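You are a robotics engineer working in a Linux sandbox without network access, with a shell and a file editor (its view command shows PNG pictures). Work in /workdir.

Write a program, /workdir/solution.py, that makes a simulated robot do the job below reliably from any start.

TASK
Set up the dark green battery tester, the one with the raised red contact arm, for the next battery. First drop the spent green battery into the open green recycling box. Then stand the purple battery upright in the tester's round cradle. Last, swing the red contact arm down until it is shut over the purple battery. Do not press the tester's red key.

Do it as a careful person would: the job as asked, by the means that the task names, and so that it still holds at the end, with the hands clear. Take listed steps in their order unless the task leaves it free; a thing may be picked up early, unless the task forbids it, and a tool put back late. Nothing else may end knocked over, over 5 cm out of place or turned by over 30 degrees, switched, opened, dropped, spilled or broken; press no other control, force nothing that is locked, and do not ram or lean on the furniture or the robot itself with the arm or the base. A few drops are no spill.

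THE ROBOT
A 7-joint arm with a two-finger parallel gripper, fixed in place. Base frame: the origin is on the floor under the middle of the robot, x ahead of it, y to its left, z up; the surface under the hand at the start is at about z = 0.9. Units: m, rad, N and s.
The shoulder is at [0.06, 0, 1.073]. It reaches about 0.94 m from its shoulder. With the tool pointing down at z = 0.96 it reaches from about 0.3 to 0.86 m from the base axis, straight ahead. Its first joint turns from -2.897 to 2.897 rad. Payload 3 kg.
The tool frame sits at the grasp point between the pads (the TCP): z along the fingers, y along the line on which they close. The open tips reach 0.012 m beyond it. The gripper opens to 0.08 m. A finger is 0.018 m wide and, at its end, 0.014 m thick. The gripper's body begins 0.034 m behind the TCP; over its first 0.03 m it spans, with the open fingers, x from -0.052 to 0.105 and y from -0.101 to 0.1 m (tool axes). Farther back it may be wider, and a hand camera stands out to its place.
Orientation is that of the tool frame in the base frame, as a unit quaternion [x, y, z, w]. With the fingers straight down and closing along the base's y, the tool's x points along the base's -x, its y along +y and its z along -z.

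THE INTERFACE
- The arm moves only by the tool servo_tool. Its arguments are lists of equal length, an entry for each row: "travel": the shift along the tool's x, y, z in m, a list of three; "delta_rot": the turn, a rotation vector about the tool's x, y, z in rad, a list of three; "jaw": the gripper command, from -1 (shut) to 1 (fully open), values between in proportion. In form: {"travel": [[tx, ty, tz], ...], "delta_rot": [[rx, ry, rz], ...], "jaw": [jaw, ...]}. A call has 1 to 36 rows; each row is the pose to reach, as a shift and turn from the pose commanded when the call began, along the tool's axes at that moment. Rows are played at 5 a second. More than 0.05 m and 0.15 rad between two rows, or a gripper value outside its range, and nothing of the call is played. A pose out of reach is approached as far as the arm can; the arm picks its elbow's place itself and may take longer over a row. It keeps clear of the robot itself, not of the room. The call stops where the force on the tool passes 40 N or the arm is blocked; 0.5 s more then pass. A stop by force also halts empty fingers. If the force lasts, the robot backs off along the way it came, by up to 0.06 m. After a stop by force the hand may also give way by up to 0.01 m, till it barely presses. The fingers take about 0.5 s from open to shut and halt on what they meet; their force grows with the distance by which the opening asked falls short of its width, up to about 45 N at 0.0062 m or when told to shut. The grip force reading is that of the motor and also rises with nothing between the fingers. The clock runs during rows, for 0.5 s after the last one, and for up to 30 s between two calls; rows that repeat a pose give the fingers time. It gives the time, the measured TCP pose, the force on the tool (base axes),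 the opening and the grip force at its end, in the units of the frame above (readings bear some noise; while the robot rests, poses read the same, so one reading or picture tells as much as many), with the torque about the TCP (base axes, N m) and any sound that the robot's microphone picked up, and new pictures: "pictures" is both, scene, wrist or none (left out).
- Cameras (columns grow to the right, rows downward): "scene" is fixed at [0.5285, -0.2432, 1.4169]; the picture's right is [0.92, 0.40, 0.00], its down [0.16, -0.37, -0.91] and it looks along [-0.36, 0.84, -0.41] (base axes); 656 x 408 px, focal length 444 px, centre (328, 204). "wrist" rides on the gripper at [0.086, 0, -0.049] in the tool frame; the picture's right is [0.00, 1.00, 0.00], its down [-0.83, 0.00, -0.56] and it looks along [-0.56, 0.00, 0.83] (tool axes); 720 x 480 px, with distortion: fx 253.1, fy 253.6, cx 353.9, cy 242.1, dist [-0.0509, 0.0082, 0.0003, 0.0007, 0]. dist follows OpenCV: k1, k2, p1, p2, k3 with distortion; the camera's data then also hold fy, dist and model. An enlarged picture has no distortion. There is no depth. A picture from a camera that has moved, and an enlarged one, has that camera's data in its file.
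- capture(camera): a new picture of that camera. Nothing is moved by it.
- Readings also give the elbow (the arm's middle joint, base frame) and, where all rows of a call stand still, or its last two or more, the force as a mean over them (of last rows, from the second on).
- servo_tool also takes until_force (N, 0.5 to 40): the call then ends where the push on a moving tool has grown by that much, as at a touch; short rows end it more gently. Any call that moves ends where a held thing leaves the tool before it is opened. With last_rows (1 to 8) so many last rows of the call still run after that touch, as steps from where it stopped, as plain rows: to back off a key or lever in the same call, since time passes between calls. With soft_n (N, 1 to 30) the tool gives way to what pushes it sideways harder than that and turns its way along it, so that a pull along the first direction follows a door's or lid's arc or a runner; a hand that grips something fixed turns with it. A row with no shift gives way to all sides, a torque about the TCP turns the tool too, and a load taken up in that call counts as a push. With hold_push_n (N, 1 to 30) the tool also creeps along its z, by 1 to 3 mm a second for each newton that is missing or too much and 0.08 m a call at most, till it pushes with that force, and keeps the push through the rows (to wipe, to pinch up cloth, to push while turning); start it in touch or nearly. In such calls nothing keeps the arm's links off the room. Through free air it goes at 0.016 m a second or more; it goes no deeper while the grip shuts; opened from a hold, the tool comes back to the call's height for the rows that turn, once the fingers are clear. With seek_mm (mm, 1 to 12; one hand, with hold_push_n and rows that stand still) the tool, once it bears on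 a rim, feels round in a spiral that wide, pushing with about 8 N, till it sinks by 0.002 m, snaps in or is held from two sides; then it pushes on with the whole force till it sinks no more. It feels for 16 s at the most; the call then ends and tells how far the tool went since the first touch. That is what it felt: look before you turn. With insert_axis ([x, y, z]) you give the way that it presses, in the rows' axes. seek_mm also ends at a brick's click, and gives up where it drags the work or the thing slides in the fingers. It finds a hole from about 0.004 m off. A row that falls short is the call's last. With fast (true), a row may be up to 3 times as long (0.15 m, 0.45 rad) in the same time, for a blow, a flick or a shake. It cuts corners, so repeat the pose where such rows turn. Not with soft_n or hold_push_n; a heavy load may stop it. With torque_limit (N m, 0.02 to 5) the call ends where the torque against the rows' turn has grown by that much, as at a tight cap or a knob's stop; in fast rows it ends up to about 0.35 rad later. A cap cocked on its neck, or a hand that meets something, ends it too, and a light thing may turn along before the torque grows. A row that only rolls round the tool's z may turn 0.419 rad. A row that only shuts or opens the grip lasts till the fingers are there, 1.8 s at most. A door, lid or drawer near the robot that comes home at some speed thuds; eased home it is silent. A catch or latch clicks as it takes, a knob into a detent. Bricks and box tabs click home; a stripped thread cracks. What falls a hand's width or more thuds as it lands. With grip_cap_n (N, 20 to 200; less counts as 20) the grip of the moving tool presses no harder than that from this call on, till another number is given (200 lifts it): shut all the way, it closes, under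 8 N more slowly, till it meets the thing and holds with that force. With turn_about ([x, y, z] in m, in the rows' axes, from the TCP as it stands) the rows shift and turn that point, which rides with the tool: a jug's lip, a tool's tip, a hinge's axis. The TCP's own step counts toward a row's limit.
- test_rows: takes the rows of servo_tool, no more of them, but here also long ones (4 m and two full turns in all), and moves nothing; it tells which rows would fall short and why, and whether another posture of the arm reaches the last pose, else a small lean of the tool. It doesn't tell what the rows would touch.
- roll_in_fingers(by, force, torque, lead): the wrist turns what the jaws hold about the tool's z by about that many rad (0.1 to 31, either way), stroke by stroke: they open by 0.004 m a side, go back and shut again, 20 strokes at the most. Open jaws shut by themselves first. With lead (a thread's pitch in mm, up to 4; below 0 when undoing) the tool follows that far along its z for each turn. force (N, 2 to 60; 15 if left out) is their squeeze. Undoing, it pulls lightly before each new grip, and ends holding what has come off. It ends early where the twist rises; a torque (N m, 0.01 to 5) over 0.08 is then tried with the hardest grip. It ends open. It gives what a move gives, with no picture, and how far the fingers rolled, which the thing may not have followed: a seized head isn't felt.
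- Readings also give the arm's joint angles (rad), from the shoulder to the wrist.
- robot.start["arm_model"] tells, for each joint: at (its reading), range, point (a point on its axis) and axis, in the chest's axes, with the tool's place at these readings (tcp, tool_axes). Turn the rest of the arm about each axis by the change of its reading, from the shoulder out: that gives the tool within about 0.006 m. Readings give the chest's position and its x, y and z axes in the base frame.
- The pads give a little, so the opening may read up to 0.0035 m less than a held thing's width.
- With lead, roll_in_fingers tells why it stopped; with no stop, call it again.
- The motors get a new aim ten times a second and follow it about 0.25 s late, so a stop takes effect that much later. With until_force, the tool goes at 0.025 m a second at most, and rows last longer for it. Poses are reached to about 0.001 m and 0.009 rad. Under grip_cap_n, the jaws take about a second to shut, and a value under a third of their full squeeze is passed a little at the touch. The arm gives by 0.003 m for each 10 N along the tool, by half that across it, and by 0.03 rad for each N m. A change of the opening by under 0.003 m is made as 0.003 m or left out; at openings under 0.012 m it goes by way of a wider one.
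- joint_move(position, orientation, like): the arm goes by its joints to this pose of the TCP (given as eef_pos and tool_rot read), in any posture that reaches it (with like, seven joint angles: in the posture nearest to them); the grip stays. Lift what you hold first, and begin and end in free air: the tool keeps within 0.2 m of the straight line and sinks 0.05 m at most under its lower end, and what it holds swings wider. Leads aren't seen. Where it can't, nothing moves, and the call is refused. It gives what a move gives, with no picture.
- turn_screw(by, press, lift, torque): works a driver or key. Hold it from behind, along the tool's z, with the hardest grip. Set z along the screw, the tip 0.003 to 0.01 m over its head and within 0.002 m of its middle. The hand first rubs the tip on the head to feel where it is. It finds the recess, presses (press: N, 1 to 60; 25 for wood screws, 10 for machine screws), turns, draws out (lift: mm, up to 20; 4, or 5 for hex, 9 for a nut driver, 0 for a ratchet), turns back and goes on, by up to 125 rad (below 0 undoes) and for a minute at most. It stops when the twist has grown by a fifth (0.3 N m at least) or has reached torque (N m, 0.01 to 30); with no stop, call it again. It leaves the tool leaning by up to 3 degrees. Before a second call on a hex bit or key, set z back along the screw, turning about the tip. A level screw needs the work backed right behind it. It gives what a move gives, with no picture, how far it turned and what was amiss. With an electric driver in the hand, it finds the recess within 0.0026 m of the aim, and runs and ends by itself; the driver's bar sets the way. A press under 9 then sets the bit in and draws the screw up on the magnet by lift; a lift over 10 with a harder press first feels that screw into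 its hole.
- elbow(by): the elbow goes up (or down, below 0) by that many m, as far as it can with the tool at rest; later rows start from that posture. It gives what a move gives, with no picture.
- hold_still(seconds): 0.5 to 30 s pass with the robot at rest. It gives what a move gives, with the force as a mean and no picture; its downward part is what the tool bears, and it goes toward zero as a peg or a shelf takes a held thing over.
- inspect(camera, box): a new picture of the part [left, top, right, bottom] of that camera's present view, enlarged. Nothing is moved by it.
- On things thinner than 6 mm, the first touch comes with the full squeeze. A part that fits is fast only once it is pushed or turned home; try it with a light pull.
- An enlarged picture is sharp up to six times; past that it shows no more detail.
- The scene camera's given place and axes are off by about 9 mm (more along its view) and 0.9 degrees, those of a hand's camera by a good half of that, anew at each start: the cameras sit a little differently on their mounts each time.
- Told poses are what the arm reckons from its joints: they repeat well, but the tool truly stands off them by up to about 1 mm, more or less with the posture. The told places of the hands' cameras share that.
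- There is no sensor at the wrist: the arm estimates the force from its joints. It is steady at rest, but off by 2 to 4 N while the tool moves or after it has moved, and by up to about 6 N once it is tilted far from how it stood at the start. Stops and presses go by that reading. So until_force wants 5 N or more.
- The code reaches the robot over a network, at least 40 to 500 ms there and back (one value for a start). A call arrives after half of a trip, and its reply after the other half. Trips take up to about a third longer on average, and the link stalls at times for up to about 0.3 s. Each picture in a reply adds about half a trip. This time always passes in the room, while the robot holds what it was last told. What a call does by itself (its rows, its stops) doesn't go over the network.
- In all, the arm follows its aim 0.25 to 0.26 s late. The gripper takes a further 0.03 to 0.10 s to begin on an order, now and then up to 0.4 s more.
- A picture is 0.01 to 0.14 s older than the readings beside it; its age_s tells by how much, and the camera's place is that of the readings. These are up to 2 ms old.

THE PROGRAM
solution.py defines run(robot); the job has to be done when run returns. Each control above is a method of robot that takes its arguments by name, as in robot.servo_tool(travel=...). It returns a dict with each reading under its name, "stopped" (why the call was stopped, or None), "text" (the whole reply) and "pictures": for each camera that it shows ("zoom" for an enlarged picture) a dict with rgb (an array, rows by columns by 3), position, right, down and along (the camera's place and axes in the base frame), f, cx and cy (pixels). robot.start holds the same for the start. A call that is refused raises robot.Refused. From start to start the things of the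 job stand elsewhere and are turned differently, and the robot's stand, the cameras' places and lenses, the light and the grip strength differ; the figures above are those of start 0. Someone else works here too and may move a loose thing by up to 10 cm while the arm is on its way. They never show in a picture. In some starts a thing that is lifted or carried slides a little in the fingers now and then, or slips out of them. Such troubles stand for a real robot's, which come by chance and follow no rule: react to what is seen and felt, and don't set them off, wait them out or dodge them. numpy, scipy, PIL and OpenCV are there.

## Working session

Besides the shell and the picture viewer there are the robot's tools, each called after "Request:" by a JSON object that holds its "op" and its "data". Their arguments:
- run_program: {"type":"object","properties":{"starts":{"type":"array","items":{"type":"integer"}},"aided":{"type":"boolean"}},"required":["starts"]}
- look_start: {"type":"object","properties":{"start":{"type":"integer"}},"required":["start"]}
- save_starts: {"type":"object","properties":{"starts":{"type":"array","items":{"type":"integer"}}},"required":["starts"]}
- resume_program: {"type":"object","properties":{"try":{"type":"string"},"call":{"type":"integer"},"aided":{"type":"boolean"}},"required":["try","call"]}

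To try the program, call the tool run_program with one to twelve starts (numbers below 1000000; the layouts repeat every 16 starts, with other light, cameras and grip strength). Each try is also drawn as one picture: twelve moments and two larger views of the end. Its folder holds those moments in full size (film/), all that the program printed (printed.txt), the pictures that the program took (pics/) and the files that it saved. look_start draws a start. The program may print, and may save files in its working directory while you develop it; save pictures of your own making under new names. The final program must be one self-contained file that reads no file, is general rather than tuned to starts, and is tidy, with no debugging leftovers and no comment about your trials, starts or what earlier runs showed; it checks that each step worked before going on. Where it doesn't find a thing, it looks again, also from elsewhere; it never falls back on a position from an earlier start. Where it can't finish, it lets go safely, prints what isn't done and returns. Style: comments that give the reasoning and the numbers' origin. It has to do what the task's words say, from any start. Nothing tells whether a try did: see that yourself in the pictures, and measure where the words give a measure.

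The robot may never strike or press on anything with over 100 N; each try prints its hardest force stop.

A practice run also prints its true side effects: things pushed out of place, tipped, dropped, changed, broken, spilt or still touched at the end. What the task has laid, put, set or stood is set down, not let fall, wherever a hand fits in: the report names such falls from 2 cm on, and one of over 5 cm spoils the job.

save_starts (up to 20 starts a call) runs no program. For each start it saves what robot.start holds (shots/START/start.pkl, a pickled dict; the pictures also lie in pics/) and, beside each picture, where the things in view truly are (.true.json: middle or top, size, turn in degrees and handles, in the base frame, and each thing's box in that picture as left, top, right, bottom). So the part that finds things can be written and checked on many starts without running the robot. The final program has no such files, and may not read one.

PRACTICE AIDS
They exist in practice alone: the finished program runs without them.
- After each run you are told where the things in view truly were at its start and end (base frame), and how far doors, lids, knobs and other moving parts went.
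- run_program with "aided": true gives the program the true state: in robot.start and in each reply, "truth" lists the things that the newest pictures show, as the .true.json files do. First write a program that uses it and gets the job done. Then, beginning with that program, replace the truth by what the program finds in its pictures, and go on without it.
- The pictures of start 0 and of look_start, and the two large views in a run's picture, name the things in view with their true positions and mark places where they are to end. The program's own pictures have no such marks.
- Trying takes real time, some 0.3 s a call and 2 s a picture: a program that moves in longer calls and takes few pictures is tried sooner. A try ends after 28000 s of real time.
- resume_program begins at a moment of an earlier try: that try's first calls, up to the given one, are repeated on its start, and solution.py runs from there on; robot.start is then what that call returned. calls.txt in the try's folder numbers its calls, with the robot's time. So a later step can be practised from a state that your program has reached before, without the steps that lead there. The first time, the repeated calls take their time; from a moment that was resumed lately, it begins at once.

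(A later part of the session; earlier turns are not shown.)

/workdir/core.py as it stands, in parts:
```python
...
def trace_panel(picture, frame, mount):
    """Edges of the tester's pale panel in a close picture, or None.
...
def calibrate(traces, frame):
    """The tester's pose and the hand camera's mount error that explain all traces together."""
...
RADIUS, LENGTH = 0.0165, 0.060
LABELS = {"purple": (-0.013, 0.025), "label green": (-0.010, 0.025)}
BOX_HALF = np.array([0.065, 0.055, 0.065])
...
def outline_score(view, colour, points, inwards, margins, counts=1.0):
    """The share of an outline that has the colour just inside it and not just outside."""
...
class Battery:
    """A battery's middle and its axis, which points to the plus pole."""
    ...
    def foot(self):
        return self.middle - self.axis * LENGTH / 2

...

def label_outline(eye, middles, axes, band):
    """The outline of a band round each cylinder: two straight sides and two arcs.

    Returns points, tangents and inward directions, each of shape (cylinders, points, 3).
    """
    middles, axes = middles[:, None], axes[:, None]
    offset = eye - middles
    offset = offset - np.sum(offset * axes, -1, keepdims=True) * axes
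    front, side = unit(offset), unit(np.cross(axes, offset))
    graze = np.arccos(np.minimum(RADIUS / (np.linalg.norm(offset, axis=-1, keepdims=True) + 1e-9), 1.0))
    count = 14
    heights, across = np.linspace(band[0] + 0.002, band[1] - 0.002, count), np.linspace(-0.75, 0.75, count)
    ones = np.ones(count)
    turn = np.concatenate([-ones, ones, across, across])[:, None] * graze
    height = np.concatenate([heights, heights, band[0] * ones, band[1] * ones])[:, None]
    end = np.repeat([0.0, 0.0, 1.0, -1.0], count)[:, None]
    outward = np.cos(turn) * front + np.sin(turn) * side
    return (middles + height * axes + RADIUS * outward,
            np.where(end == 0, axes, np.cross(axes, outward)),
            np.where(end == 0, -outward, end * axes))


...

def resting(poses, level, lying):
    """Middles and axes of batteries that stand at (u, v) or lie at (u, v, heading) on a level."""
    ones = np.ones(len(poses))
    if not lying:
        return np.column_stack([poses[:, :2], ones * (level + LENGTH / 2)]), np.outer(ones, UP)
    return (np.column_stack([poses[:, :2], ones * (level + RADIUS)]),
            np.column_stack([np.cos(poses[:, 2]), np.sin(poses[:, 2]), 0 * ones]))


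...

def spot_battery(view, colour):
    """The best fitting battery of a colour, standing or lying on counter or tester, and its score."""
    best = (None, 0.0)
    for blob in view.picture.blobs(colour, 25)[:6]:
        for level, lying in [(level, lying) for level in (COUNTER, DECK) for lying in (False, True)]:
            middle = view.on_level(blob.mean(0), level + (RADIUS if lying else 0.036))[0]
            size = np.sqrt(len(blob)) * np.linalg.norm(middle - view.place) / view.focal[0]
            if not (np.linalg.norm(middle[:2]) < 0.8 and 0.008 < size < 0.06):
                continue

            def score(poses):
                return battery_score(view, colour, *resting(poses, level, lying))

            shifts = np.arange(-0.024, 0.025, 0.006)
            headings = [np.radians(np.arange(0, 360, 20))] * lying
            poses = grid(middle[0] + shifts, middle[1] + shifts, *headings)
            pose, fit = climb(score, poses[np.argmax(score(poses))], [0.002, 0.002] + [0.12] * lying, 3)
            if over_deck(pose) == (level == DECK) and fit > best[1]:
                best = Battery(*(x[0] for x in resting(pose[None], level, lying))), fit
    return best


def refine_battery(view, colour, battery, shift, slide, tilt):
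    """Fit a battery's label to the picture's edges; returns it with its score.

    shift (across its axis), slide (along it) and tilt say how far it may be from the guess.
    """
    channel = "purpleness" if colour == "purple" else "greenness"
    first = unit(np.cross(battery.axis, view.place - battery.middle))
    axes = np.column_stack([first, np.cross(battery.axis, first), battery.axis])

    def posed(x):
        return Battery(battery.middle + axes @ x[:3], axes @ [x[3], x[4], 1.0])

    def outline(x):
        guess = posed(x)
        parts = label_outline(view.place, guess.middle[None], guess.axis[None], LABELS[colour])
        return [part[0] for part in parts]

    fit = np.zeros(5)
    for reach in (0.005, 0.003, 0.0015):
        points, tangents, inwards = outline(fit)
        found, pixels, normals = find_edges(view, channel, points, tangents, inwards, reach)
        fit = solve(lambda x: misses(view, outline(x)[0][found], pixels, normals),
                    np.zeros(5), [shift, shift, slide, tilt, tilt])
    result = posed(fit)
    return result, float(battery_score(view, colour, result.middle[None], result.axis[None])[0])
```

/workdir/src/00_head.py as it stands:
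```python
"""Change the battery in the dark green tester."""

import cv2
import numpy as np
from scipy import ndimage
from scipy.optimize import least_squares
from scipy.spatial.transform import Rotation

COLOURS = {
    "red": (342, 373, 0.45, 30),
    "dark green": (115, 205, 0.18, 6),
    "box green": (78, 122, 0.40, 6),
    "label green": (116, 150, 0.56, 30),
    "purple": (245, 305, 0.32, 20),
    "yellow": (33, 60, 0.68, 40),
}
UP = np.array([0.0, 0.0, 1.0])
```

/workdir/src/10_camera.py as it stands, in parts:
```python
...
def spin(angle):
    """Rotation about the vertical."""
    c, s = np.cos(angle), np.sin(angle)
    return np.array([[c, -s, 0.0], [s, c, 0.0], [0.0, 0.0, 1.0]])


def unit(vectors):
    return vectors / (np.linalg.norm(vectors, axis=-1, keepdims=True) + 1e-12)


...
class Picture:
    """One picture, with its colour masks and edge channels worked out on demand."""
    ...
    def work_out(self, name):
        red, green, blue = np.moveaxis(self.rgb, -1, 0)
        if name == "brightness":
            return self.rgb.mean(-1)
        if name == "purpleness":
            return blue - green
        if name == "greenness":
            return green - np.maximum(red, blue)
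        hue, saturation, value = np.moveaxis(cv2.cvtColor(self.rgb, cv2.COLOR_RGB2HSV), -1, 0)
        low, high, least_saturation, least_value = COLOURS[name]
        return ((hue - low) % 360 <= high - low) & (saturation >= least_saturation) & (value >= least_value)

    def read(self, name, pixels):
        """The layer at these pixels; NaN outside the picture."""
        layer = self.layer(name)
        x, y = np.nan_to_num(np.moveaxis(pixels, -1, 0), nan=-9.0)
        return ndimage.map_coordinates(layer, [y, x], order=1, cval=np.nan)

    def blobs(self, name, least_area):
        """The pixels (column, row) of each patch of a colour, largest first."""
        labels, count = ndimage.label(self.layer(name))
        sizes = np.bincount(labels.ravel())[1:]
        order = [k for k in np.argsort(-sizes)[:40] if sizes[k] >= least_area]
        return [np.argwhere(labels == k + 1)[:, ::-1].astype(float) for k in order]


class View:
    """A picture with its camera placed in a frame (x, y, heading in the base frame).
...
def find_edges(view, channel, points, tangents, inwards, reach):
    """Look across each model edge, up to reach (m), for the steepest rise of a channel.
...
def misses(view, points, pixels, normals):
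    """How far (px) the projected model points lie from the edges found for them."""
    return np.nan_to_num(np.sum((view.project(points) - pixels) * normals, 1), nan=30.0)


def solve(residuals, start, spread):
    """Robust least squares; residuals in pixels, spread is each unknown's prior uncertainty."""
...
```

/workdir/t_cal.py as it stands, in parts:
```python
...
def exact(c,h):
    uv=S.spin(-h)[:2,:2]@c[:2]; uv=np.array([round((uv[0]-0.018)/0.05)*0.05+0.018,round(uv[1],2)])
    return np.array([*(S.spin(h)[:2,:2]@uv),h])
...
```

View /workdir/v/a.png

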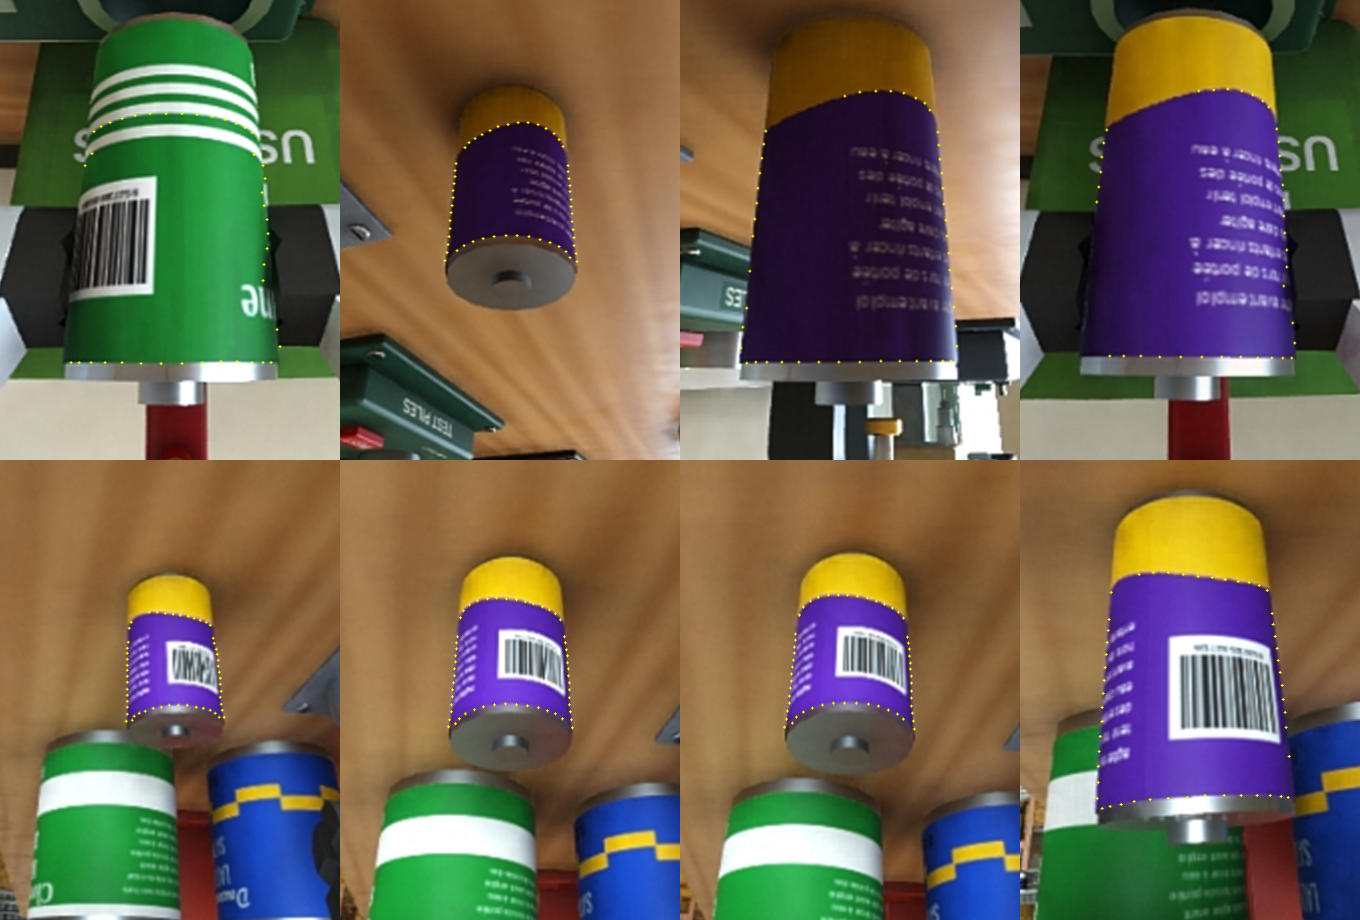

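```bash
cd /workdir; python3 - <<'E'
s=open('/workdir/src/10_camera.py').read()
s=s.replace('''        if name == "purpleness":
            return blue - green
        if name == "greenness":
            return green - np.maximum(red, blue)
''','''        if name == "purple edge":
            return blue + np.minimum(red, blue) - 2 * green
        if name == "yellow edge":
            return green - 2 * blue
''')
open('/workdir/src/10_camera.py','w').write(s)
s=open('/workdir/src/30_things.py').read()
s=s.replace('''LABELS = {"purple": (-0.013, 0.025), "label green": (-0.010, 0.025)}''','''LABEL_RADIUS = 0.0168
LABEL_TOP, LABEL_FOOT = 0.0252, -0.0280
LABELS = {"purple": [("purple", -0.007, LABEL_TOP), ("yellow", -0.018, LABEL_FOOT)],
          "green": [("label green", -0.004, LABEL_TOP), ("label green", -0.020, LABEL_FOOT)]}''')
i=s.index("def label_outline"); j=s.index("def resting")
s=s[:i]+'''def band_outline(eye, middles, axes, inner, end):
    """The outline of a label's band on each battery: two straight sides and the arc at its end.

    Returns points, tangents and inward directions, each of shape (batteries, points, 3).
    """
    middles, axes = middles[:, None], axes[:, None]
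    offset = eye - middles
    offset = offset - np.sum(offset * axes, -1, keepdims=True) * axes
    front, side = unit(offset), unit(np.cross(axes, offset))
    graze = np.arccos(np.minimum(LABEL_RADIUS / (np.linalg.norm(offset, axis=-1, keepdims=True) + 1e-9), 1.0))
    heights = np.arange(inner, 0.93 * end, 0.002 * np.sign(end))
    ones, across = np.ones(len(heights)), np.linspace(-0.75, 0.75, 14)
    turn = np.concatenate([-ones, ones, across])[:, None] * graze
    height = np.concatenate([heights, heights, end + 0 * across])[:, None]
    outward = np.cos(turn) * front + np.sin(turn) * side
    return (middles + height * axes + LABEL_RADIUS * outward,
            np.where(height == end, np.cross(axes, outward), axes),
            np.where(height == end, -np.sign(end) * axes, -outward))


def battery_score(view, kind, middles, axes, weights=(0.65, 0.35)):
    """How well the two ends of the label show; weights are those of the top and the foot."""
    score = 0.0
    for weight, (colour, inner, end) in zip(weights, LABELS[kind]):
        points, _, inwards = band_outline(view.place, middles, axes, inner, end)
        score = score + weight * outline_score(view, colour, points, inwards, (0.002, 0.0045))
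    return score


'''+s[j:]
s=s.replace("def spot_battery(view, colour):","def spot_battery(view, kind):").replace("view.picture.blobs(colour, 25)[:6]","view.picture.blobs(LABELS[kind][0][0], 25)[:8]").replace("battery_score(view, colour, *resting","battery_score(view, kind, *resting")
i=s.index("def refine_battery")
s=s[:i]+'''def refine_purple(view, battery, shift, slide, tilt):
    """Fit the purple battery's label to the picture's edges; returns it with its score.

    shift (across its axis), slide (along it) and tilt say how far it may be from the guess.
    """
    first = unit(np.cross(battery.axis, view.place - battery.middle))
    axes = np.column_stack([first, np.cross(battery.axis, first), battery.axis])

    def posed(x):
        return Battery(battery.middle + axes @ x[:3], axes @ [x[3], x[4], 1.0])

    def outlines(x):
        guess = posed(x)
        return [[part[0] for part in band_outline(view.place, guess.middle[None], guess.axis[None], inner, end)]
                for _, inner, end in LABELS["purple"]]

    def residuals(x):
        return np.concatenate([misses(view, outline[0][found], pixels, normals)
                               for outline, (found, pixels, normals) in zip(outlines(x), edges)])

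    fit = np.zeros(5)
    for reach in (0.005, 0.003, 0.0015):
        edges = [find_edges(view, channel, *outline, reach)
                 for channel, outline in zip(("purple edge", "yellow edge"), outlines(fit))]
        fit = solve(residuals, np.zeros(5), [shift, shift, slide, tilt, tilt])
    result = posed(fit)
    return result, float(battery_score(view, "purple", result.middle[None], result.axis[None])[0])
'''
open('/workdir/src/30_things.py','w').write(s)
E
sed -i 's/"yellow": (33, 60, 0.68, 40)/"yellow": (32, 60, 0.74, 35)/' src/00_head.py
cat src/*.py > core.py; cat > t_lab.py <<'E'
import core as S,numpy as np,pickle,cv2,time
from t_cal import exact
np.set_printoptions(precision=1,suppress=True,linewidth=200)
for r in ['003_start0','004_start5','004_start8']:
    L=pickle.load(open(f'runs/{r}/log.pkl','rb')); fr=exact(*L[0]['frame'])
    tr=[S.trace_panel(S.Picture(e['pic']),fr+[0.004,-0.003,0.02],np.zeros(6)) for e in L if e['tag'] in('over','calA','calB','calC','calD')]
    f,m,err=S.calibrate(tr,fr+[0.005,0.005,0.03])
    B=lambda p:S.spin(-f[2])@(np.array(p)-[f[0],f[1],0])
    for e in L:
        if e['cam']!='wrist': continue
        V=S.View(S.Picture(e['pic']),f,m); T=e['truth']; o=e['tag']
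        if o not in('over','search','pre_purple','at_purple','lift_purple','over_cradle'): continue
        cs=[B(t['centre']) for t in T if t['name']=='battery']; mid=min(cs,key=lambda c:np.linalg.norm(c-B(e['p'])+[0,0.1*(o=='over'),0]))
        if o in('lift_purple','over_cradle'): b,sc=S.Battery(mid+[0.002,0.001,-0.002]),0
        else: b,sc=S.spot_battery(V,'purple')
        if b is None: print(o,None); continue
        b2,s2=S.refine_purple(V,b,0.005,0.005,0.1)
        b3,s3=S.refine_purple(V,b,0.005,0.0003,0.003)
        print(r[-1],o,round(sc,2),(b.middle-mid)*1000,round(np.degrees(b.tilt)),'free',round(s2,2),(b2.middle-mid)*1000,np.degrees(b2.axis[:2]),'foot',(b2.foot-mid+[0,0,.03])*1000,'stand',(b3.middle-mid)*1000)
E
python3 t_lab.py
```

```text
0 over 0.56 [-2.8 11.5  0. ] 0 free 0.46 [-0.9  4.7 -1.7] [-2.8 11.1] foot [ 0.6 -1.2 -1.1] stand [-2.1 11.8 -0.1]
0 search 0.47 [-4.   6.8  0. ] 0 free 0.46 [-1.2  2.6 -4.7] [-3.4  4.8] foot [ 0.6  0.  -4.6] stand [-3.6  6.  -0.1]
0 pre_purple 0.85 [-1.8 -1.   0. ] 0 free 0.84 [-1.1 -0.2  0.1] [0.4 0.4] foot [-1.3 -0.5  0.1] stand [-1.  -0.1  0.2]
0 at_purple 0.96 [-0.7 -0.3  0. ] 0 free 0.95 [-0.7 -0.4 -0.1] [0.1 1. ] foot [-0.8 -0.9 -0.1] stand [-0.8 -0.6  0.1]
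0 lift_purple 0 [ 2.  1. -2.] 0 free 0.98 [-1.  -0.2 -0.4] [0.6 1.2] foot [-1.4 -0.8 -0.4] stand [-1.1 -0.4 -0.3]
0 over_cradle 0 [ 2.  1. -2.] 0 free 0.97 [-0.7  0.6 -0.5] [ 1.  -1.3] foot [-1.2  1.3 -0.5] stand [-0.7  0.6 -0.5]
5 over 0.56 [0.9 3.2 0. ] 0 free 0.46 [-0.1  3.1  4.8] [0.5 1. ] foot [-0.3  2.5  4.8] stand [-0.1  0.1  0. ]
5 search 0.52 [-0.4 10.3  0. ] 0 free 0.46 [-0.1  3.9 -3.2] [-0.8 10.9] foot [ 0.3 -1.8 -2.6] stand [ 0.  11.2 -0.1]
5 pre_purple 0.81 [-0.3  0.7  0. ] 0 free 0.72 [-0.7  1.9  2.4] [-0.3  1.9] foot [-0.6  0.9  2.4] stand [-0.1 -0.8  0.2]
5 pre_purple 0.77 [0.3 0.8 0. ] 0 free 0.63 [-0.8  0.7  2.1] [0.  1.1] foot [-0.8  0.1  2.1] stand [-0.6 -1.   0.3]
5 pre_purple 0.77 [0.3 0.7 0. ] 0 free 0.64 [-0.6  0.5  1.8] [-0.   0.9] foot [-0.6  0.   1.8] stand [-0.5 -0.8  0.3]
5 at_purple 0.92 [0.3 0.4 0. ] 0 free 0.84 [-0.4 -0.6  0.2] [ 0.  -0.3] foot [-0.4 -0.5  0.2] stand [-0.4 -0.6  0.3]
5 lift_purple 0 [ 2.  1. -2.] 0 free 0.84 [ 0.3 -0.2  0.6] [ 0.9 -0.7] foot [-0.2  0.1  0.6] stand [ 0.4 -2.3 -1.5]
5 over_cradle 0 [ 2.  1. -2.] 0 free 0.85 [-0.4  0.5  0.2] [0.2 0.7] foot [-0.5  0.1  0.2] stand [ 0.1  0.4 -0.3]
8 over 0.42 [-4.8  8.   0. ] 0 free 0.32 [-2.2  3.   2.4] [-1.8  2. ] foot [-1.3  2.   2.4] stand [-1.3  1.2  0. ]
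8 search 0.25 [-15.   -2.9   0. ] 0 free 0.03 [-14.6  -4.9   0.1] [-1.9  7. ] foot [-13.6  -8.5   0.3] stand [-16.7  -3.6  -0. ]
8 pre_purple 0.84 [-1.8  1.7  0. ] 0 free 0.71 [-1.7  0.7  1.7] [-0.8  0.9] foot [-1.2  0.2  1.7] stand [-0.8 -0.3  0.2]
8 at_purple 0.98 [-2.9  1.5  0. ] 0 free 0.95 [-1.3  0.2  0. ] [-0.1  0.4] foot [-1.3  0.   0. ] stand [-1.2  0.2 -0. ]
8 lift_purple 0 [ 2.  1. -2.] 0 free 0.97 [-0.6 -0.6  0.2] [ 0.9 -1. ] foot [-1.1 -0.   0.2] stand [ 0.8 -2.1 -1.6]
8 over_cradle 0 [ 2.  1. -2.] 0 free 0.95 [-1.1 -0.4 -0.7] [0.8 0.2] foot [-1.5 -0.5 -0.7] stand [-1.2 -0.4 -0.6]
```

```bash
cd /workdir; cat > solution.py <<'E'
import numpy as np
def run(robot):
    z=[0,0,0]
    for tr,ro in [([[0,0,0.1]],[z]),([[0,0,0.1],[0.1,-0.35,0.3]],[z,z]),([z],[[0,0,2.5]]),([[0,0,0.1],[0,0.1,0.2],[0,0.7,0.2]],[z,z,z])]:
        r=robot.test_rows(travel=tr,delta_rot=ro,jaw=[1]*len(tr))
        print({k:v for k,v in r.items()})
    r=robot.capture(camera='wrist'); print(list(r.keys()))
    r=robot.servo_tool(travel=[z],delta_rot=[z],jaw=[1]); print(list(r.keys()))
E
```

```text
(no output)
```

Request:
{"op": "run_program", "data": {"starts": [0], "aided": true}}

```text
start 0: the program ran to its end; ended at 1 s after 6 calls; force stops 0; side effects: none; picture: runs/007_start0/film.png
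truly, at the start (base frame, m): battery middle [0.267, 0.536, 0.965], turned -135.0 degrees; battery recycling box middle [0.361, 0.636, 0.965], turned -47.0 degrees; battery middle [0.307, 0.218, 0.93], turned 119.0 degrees; battery cradle top [0.267, 0.536, 0.935], turned -45.0 degrees; battery tester contact arm middle [0.307, 0.576, 1.052], turned to 105.0 degrees (shut 0.0, open 105.0); soap press lever middle [0.042, 0.65, 1.217], turned to -0.0 degrees (shut 0.0, open 55.0); soap press ram middle [0.069, 0.677, 1.051], slid to 0.0 (shut 0.0, open 0.037); battery test key middle [0.304, 0.46, 0.942], slid to -0.0 (shut 0.0, open 0.003); soap press punch middle [0.069, 0.677, 1.001], slid to -0.0 (shut 0.0, open 0.01); soap bar middle [-0.013, 0.477, 0.913], turned -45.0 degrees; light bulb middle [0.38, 0.281, 0.956], turned -135.0 degrees; duster middle [0.207, 0.867, 1.309], its own corners [[0.125, 0.938, 1.238], [0.271, 0.789, 1.242], [0.284, 0.801, 1.24], [0.139, 0.95, 1.242]], 13% lying open; soap bar middle [-0.091, 0.555, 0.913], turned -45.0 degrees
truly, at the end (base frame, m): battery middle [0.267, 0.536, 0.965], turned -135.0 degrees; battery recycling box middle [0.361, 0.636, 0.965], turned -47.0 degrees; battery middle [0.307, 0.218, 0.93], turned 119.0 degrees; battery cradle top [0.267, 0.536, 0.935], turned -45.0 degrees; battery tester contact arm middle [0.307, 0.576, 1.052], turned to 105.0 degrees (shut 0.0, open 105.0); soap press lever middle [0.042, 0.65, 1.217], turned to -0.0 degrees (shut 0.0, open 55.0); soap press ram middle [0.069, 0.677, 1.051], slid to 0.0 (shut 0.0, open 0.037); battery test key middle [0.304, 0.46, 0.942], slid to -0.0 (shut 0.0, open 0.003); soap press punch middle [0.069, 0.677, 1.001], slid to -0.0 (shut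 0.0, open 0.01); soap bar middle [-0.013, 0.477, 0.913], turned -45.0 degrees; light bulb middle [0.38, 0.281, 0.956], turned -135.0 degrees; duster middle [0.207, 0.867, 1.309], its own corners [[0.125, 0.938, 1.238], [0.271, 0.789, 1.242], [0.284, 0.801, 1.24], [0.139, 0.95, 1.242]], 13% lying open; soap bar middle [-0.091, 0.555, 0.913], turned -45.0 degrees
truly, parts that move: battery tester contact arm turns from 0 (shut) to 105 (open) degrees: 105 at the start, 105 to 105 on the way, 105 at the end; soap press lever turns from 0 (shut) to 55 (open) degrees: -0 at the start, -0 to -0 on the way, -0 at the end; soap press ram slides from 0 (shut) to 37 (open) mm: 0 at the start, 0 to 0 on the way, 0 at the end; battery test key slides from 0 (shut) to 3 (open) mm: -0 at the start, -0 to -0 on the way, -0 at the end; soap press punch slides from 0 (shut) to 10 (open) mm: -0 at the start, -0 to -0 on the way, -0 at the end
hes the last pose from here)', 'truth': [{'name': 'battery', 'centre': [0.267, 0.536, 0.965], 'size': [0.033, 0.033, 0.06], 'yaw': -135.0, 'tilt': 0, 'foot_top_z': [0.935, 0.995]}, {'name': 'battery recycling box', 'centre': [0.361, 0.636, 0.965], 'size': [0.13, 0.11, 0.13], 'yaw': -47.0, 'tilt': 0, 'foot_top_z': [0.9, 1.03]}, {'name': 'battery', 'centre': [0.307, 0.218, 0.93], 'size': [0.033, 0.033, 0.06], 'yaw': 119.0, 'tilt': 0, 'foot_top_z': [0.9, 0.96]}, {'name': 'battery cradle', 'top': [0.267, 0.536, 0.935], 'size': [0.037, 0.037], 'yaw': -45.0}, {'name': 'battery tester contact arm', 'centre': [0.307, 0.576, 1.052], 'handles': [[0.313, 0.581, 1.081]], 'moves': 'turns', 'axis': [-0.71, 0.71, 0.0], 'pivot': [0.298, 0.566, 1.004], 'now': 105.0, 'shut_open': [0.0, 105.0]}, {'name': 'soap press lever', 'centre': [0.042, 0.65, 1.217], 'handles':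 [[0.011, 0.619, 1.274]], 'moves': 'turns', 'axis': [0.71, -0.71, 0.0], 'pivot': [0.094, 0.702, 1.122], 'now': -0.0, 'shut_open': [0.0, 55.0]}, {'name': 'soap press ram', 'centre': [0.069, 0.677, 1.051], 'moves': 'slides', 'axis': [0.0, 0.0, -1.0], 'now': 0.0, 'shut_open': [0.0, 0.037]}, {'name': 'battery test key', 'centre': [0.304, 0.46, 0.942], 'handles': [[0.304, 0.46, 0.946]], 'moves': 'slides', 'axis': [0.0, 0.0, -1.0], 'now': -0.0, 'shut_open': [0.0, 0.003]}, {'name': 'soap press punch', 'centre': [0.069, 0.677, 1.001], 'moves': 'slides', 'axis': [0.0, 0.0, 1.0], 'now': -0.0, 'shut_open': [0.0, 0.01]}, {'name': 'soap bar', 'centre': [-0.013, 0.477, 0.913], 'size': [0.08, 0.055, 0.026], 'yaw': -45.0, 'tilt': 0, 'foot_top_z': [0.9, 0.926]}, {'name': 'light bulb', 'centre': [0.38, 0.281, 0.956], 'size': [0.06, 0.06, 0.106], 'yaw': -135.0, 'tilt': 0, 'foot_top_z': [0.903, 1.009]}, {'name': 'duster', 'centre': [0.207, 0.867, 1.309], 'corners': [[0.273, 0.784, 1.369], [0.29, 0.803, 1.345], [0.139, 0.95, 1.242], [0.124, 0.936, 1.252]], 'top_z': 1.383, 'own_corners': [[0.125, 0.938, 1.238], [0.271, 0.789, 1.242], [0.284, 0.801, 1.24], [0.139, 0.95, 1.242]], 'lies_open': 0.13}, {'name': 'soap bar', 'centre': [-0.091, 0.555, 0.913], 'size': [0.08, 0.055, 0.026], 'yaw': -45.0, 'tilt': 0, 'foot_top_z': [0.9, 0.926]}], 'pictures': {}}
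['stopped', 'text', 'taken', 'truth', 'pictures']
['stopped', 'text', 'clock', 'eef_pos', 'tool_rot', 'wrist_force', 'mean force', 'ft_torque', 'width', 'grip_force', 'joint angles', 'elbow', "joints allow a turn about the tool's z of", 'chest position', 'chest axes', 'truth', 'pictures']
```

```bash
cd /workdir && ls && ls src runs && cat solution.py && python3 - <<'E'
import re
t=open('runs/007_start0/printed.txt').read()
t=re.sub(r"'truth': \[.*?\]\}\n", "}\n", t, flags=re.S)
print(t[:3000])
E
```

```text
aided1.py
build.sh
core.py
crops.py
lib0.py
mont.py
ov.py
pics
rect.py
runs
sheet.py
shots
solution.py
src
st.py
start0
t_cal.py
t_lab.py
t_spot.py
t_things.py
tab.py
v
runs:
002_start0
003_start0
004_start1
004_start5
004_start8
007_start0

src:
00_head.py
10_camera.py
20_tester.py
30_things.py
import numpy as np
def run(robot):
    z=[0,0,0]
    for tr,ro in [([[0,0,0.1]],[z]),([[0,0,0.1],[0.1,-0.35,0.3]],[z,z]),([z],[[0,0,2.5]]),([[0,0,0.1],[0,0.1,0.2],[0,0.7,0.2]],[z,z,z])]:
        r=robot.test_rows(travel=tr,delta_rot=ro,jaw=[1]*len(tr))
        print({k:v for k,v in r.items()})
    r=robot.capture(camera='wrist'); print(list(r.keys()))
    r=robot.servo_tool(travel=[z],delta_rot=[z],jaw=[1]); print(list(r.keys()))
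{'stopped': None, 'text': 'every row is in reach', 'every row is in reach': '', 'truth': [{'name': 'battery', 'centre': [0.267, 0.536, 0.965], 'size': [0.033, 0.033, 0.06], 'yaw': -135.0, 'tilt': 0, 'foot_top_z': [0.935, 0.995]}, {'name': 'battery recycling box', 'centre': [0.361, 0.636, 0.965], 'size': [0.13, 0.11, 0.13], 'yaw': -47.0, 'tilt': 0, 'foot_top_z': [0.9, 1.03]}, {'name': 'battery', 'centre': [0.307, 0.218, 0.93], 'size': [0.033, 0.033, 0.06], 'yaw': 119.0, 'tilt': 0, 'foot_top_z': [0.9, 0.96]}, {'name': 'battery cradle', 'top': [0.267, 0.536, 0.935], 'size': [0.037, 0.037], 'yaw': -45.0}, {'name': 'battery tester contact arm', 'centre': [0.307, 0.576, 1.052], 'handles': [[0.313, 0.581, 1.081]], 'moves': 'turns', 'axis': [-0.71, 0.71, 0.0], 'pivot': [0.298, 0.566, 1.004], 'now': 105.0, 'shut_open': [0.0, 105.0]}, {'name': 'soap press lever', 'centre': [0.042, 0.65, 1.217], 'handles': [[0.011, 0.619, 1.274]], 'moves': 'turns', 'axis': [0.71, -0.71, 0.0], 'pivot': [0.094, 0.702, 1.122], 'now': -0.0, 'shut_open': [0.0, 55.0]}, {'name': 'soap press ram', 'centre': [0.069, 0.677, 1.051], 'moves': 'slides', 'axis': [0.0, 0.0, -1.0], 'now': 0.0, 'shut_open': [0.0, 0.037]}, {'name': 'battery test key', 'centre': [0.304, 0.46, 0.942], 'handles': [[0.304, 0.46, 0.946]], 'moves': 'slides', 'axis': [0.0, 0.0, -1.0], 'now': -0.0, 'shut_open': [0.0, 0.003]}, {'name': 'soap press punch', 'centre': [0.069, 0.677, 1.001], 'moves': 'slides', 'axis': [0.0, 0.0, 1.0], 'now': -0.0, 'shut_open': [0.0, 0.01]}, {'name': 'soap bar', 'centre': [-0.013, 0.477, 0.913], 'size': [0.08, 0.055, 0.026], 'yaw': -45.0, 'tilt': 0, 'foot_top_z': [0.9, 0.926]}, {'name': 'light bulb', 'centre': [0.38, 0.281, 0.956], 'size': [0.06, 0.06, 0.106], 'yaw': -135.0, 'tilt': 0, 'foot_top_z': [0.903, 1.009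]}, {'name': 'duster', 'centre': [0.207, 0.867, 1.309], 'corners': [[0.273, 0.784, 1.369], [0.29, 0.803, 1.345], [0.139, 0.95, 1.242], [0.124, 0.936, 1.252]], 'top_z': 1.383, 'own_corners': [[0.125, 0.938, 1.238], [0.271, 0.789, 1.242], [0.284, 0.801, 1.24], [0.139, 0.95, 1.242]], 'lies_open': 0.13}, {'name': 'soap bar', 'centre': [-0.091, 0.555, 0.913], 'size': [0.08, 0.055, 0.026], 'yaw': -45.0, 'tilt': 0, 'foot_top_z': [0.9, 0.926]}], 'pictures': {}}
{'stopped': None, 'text': 'would fall short: row 2 (row 2: joint 4 at its end (1 is at the shoulder); short by 0.115 m and 0.0 rad; no clear posture reaches the last pose from here)', 'would fall short': 'row 2 (row 2: joint 4 at its end (1 is at the shoulder); short by 0.115 m and 0.0 rad; no clear posture reaches the last pose from here)', 'truth': [{'name': 'battery', 'centre': [0.267, 0.536, 0.965], 'size': [0.033, 0.033, 0.06], 'yaw': -135.0, 'tilt': 0, 'foot_top_z': [0.935, 0.995]}, {'name': 'battery recycling box', 'centre': [0.361, 0.636, 0.965], 'size': [0.13, 0.11, 0.13], 'yaw': -47.0, 'tilt': 0, 'foot_top_z': [0.9, 1.03]}, {'name': 'battery', 'centre': [0.307, 0.218, 0.93], 'size': [0.033, 0.033, 0.06], 'yaw': 119.0, 'ti
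```

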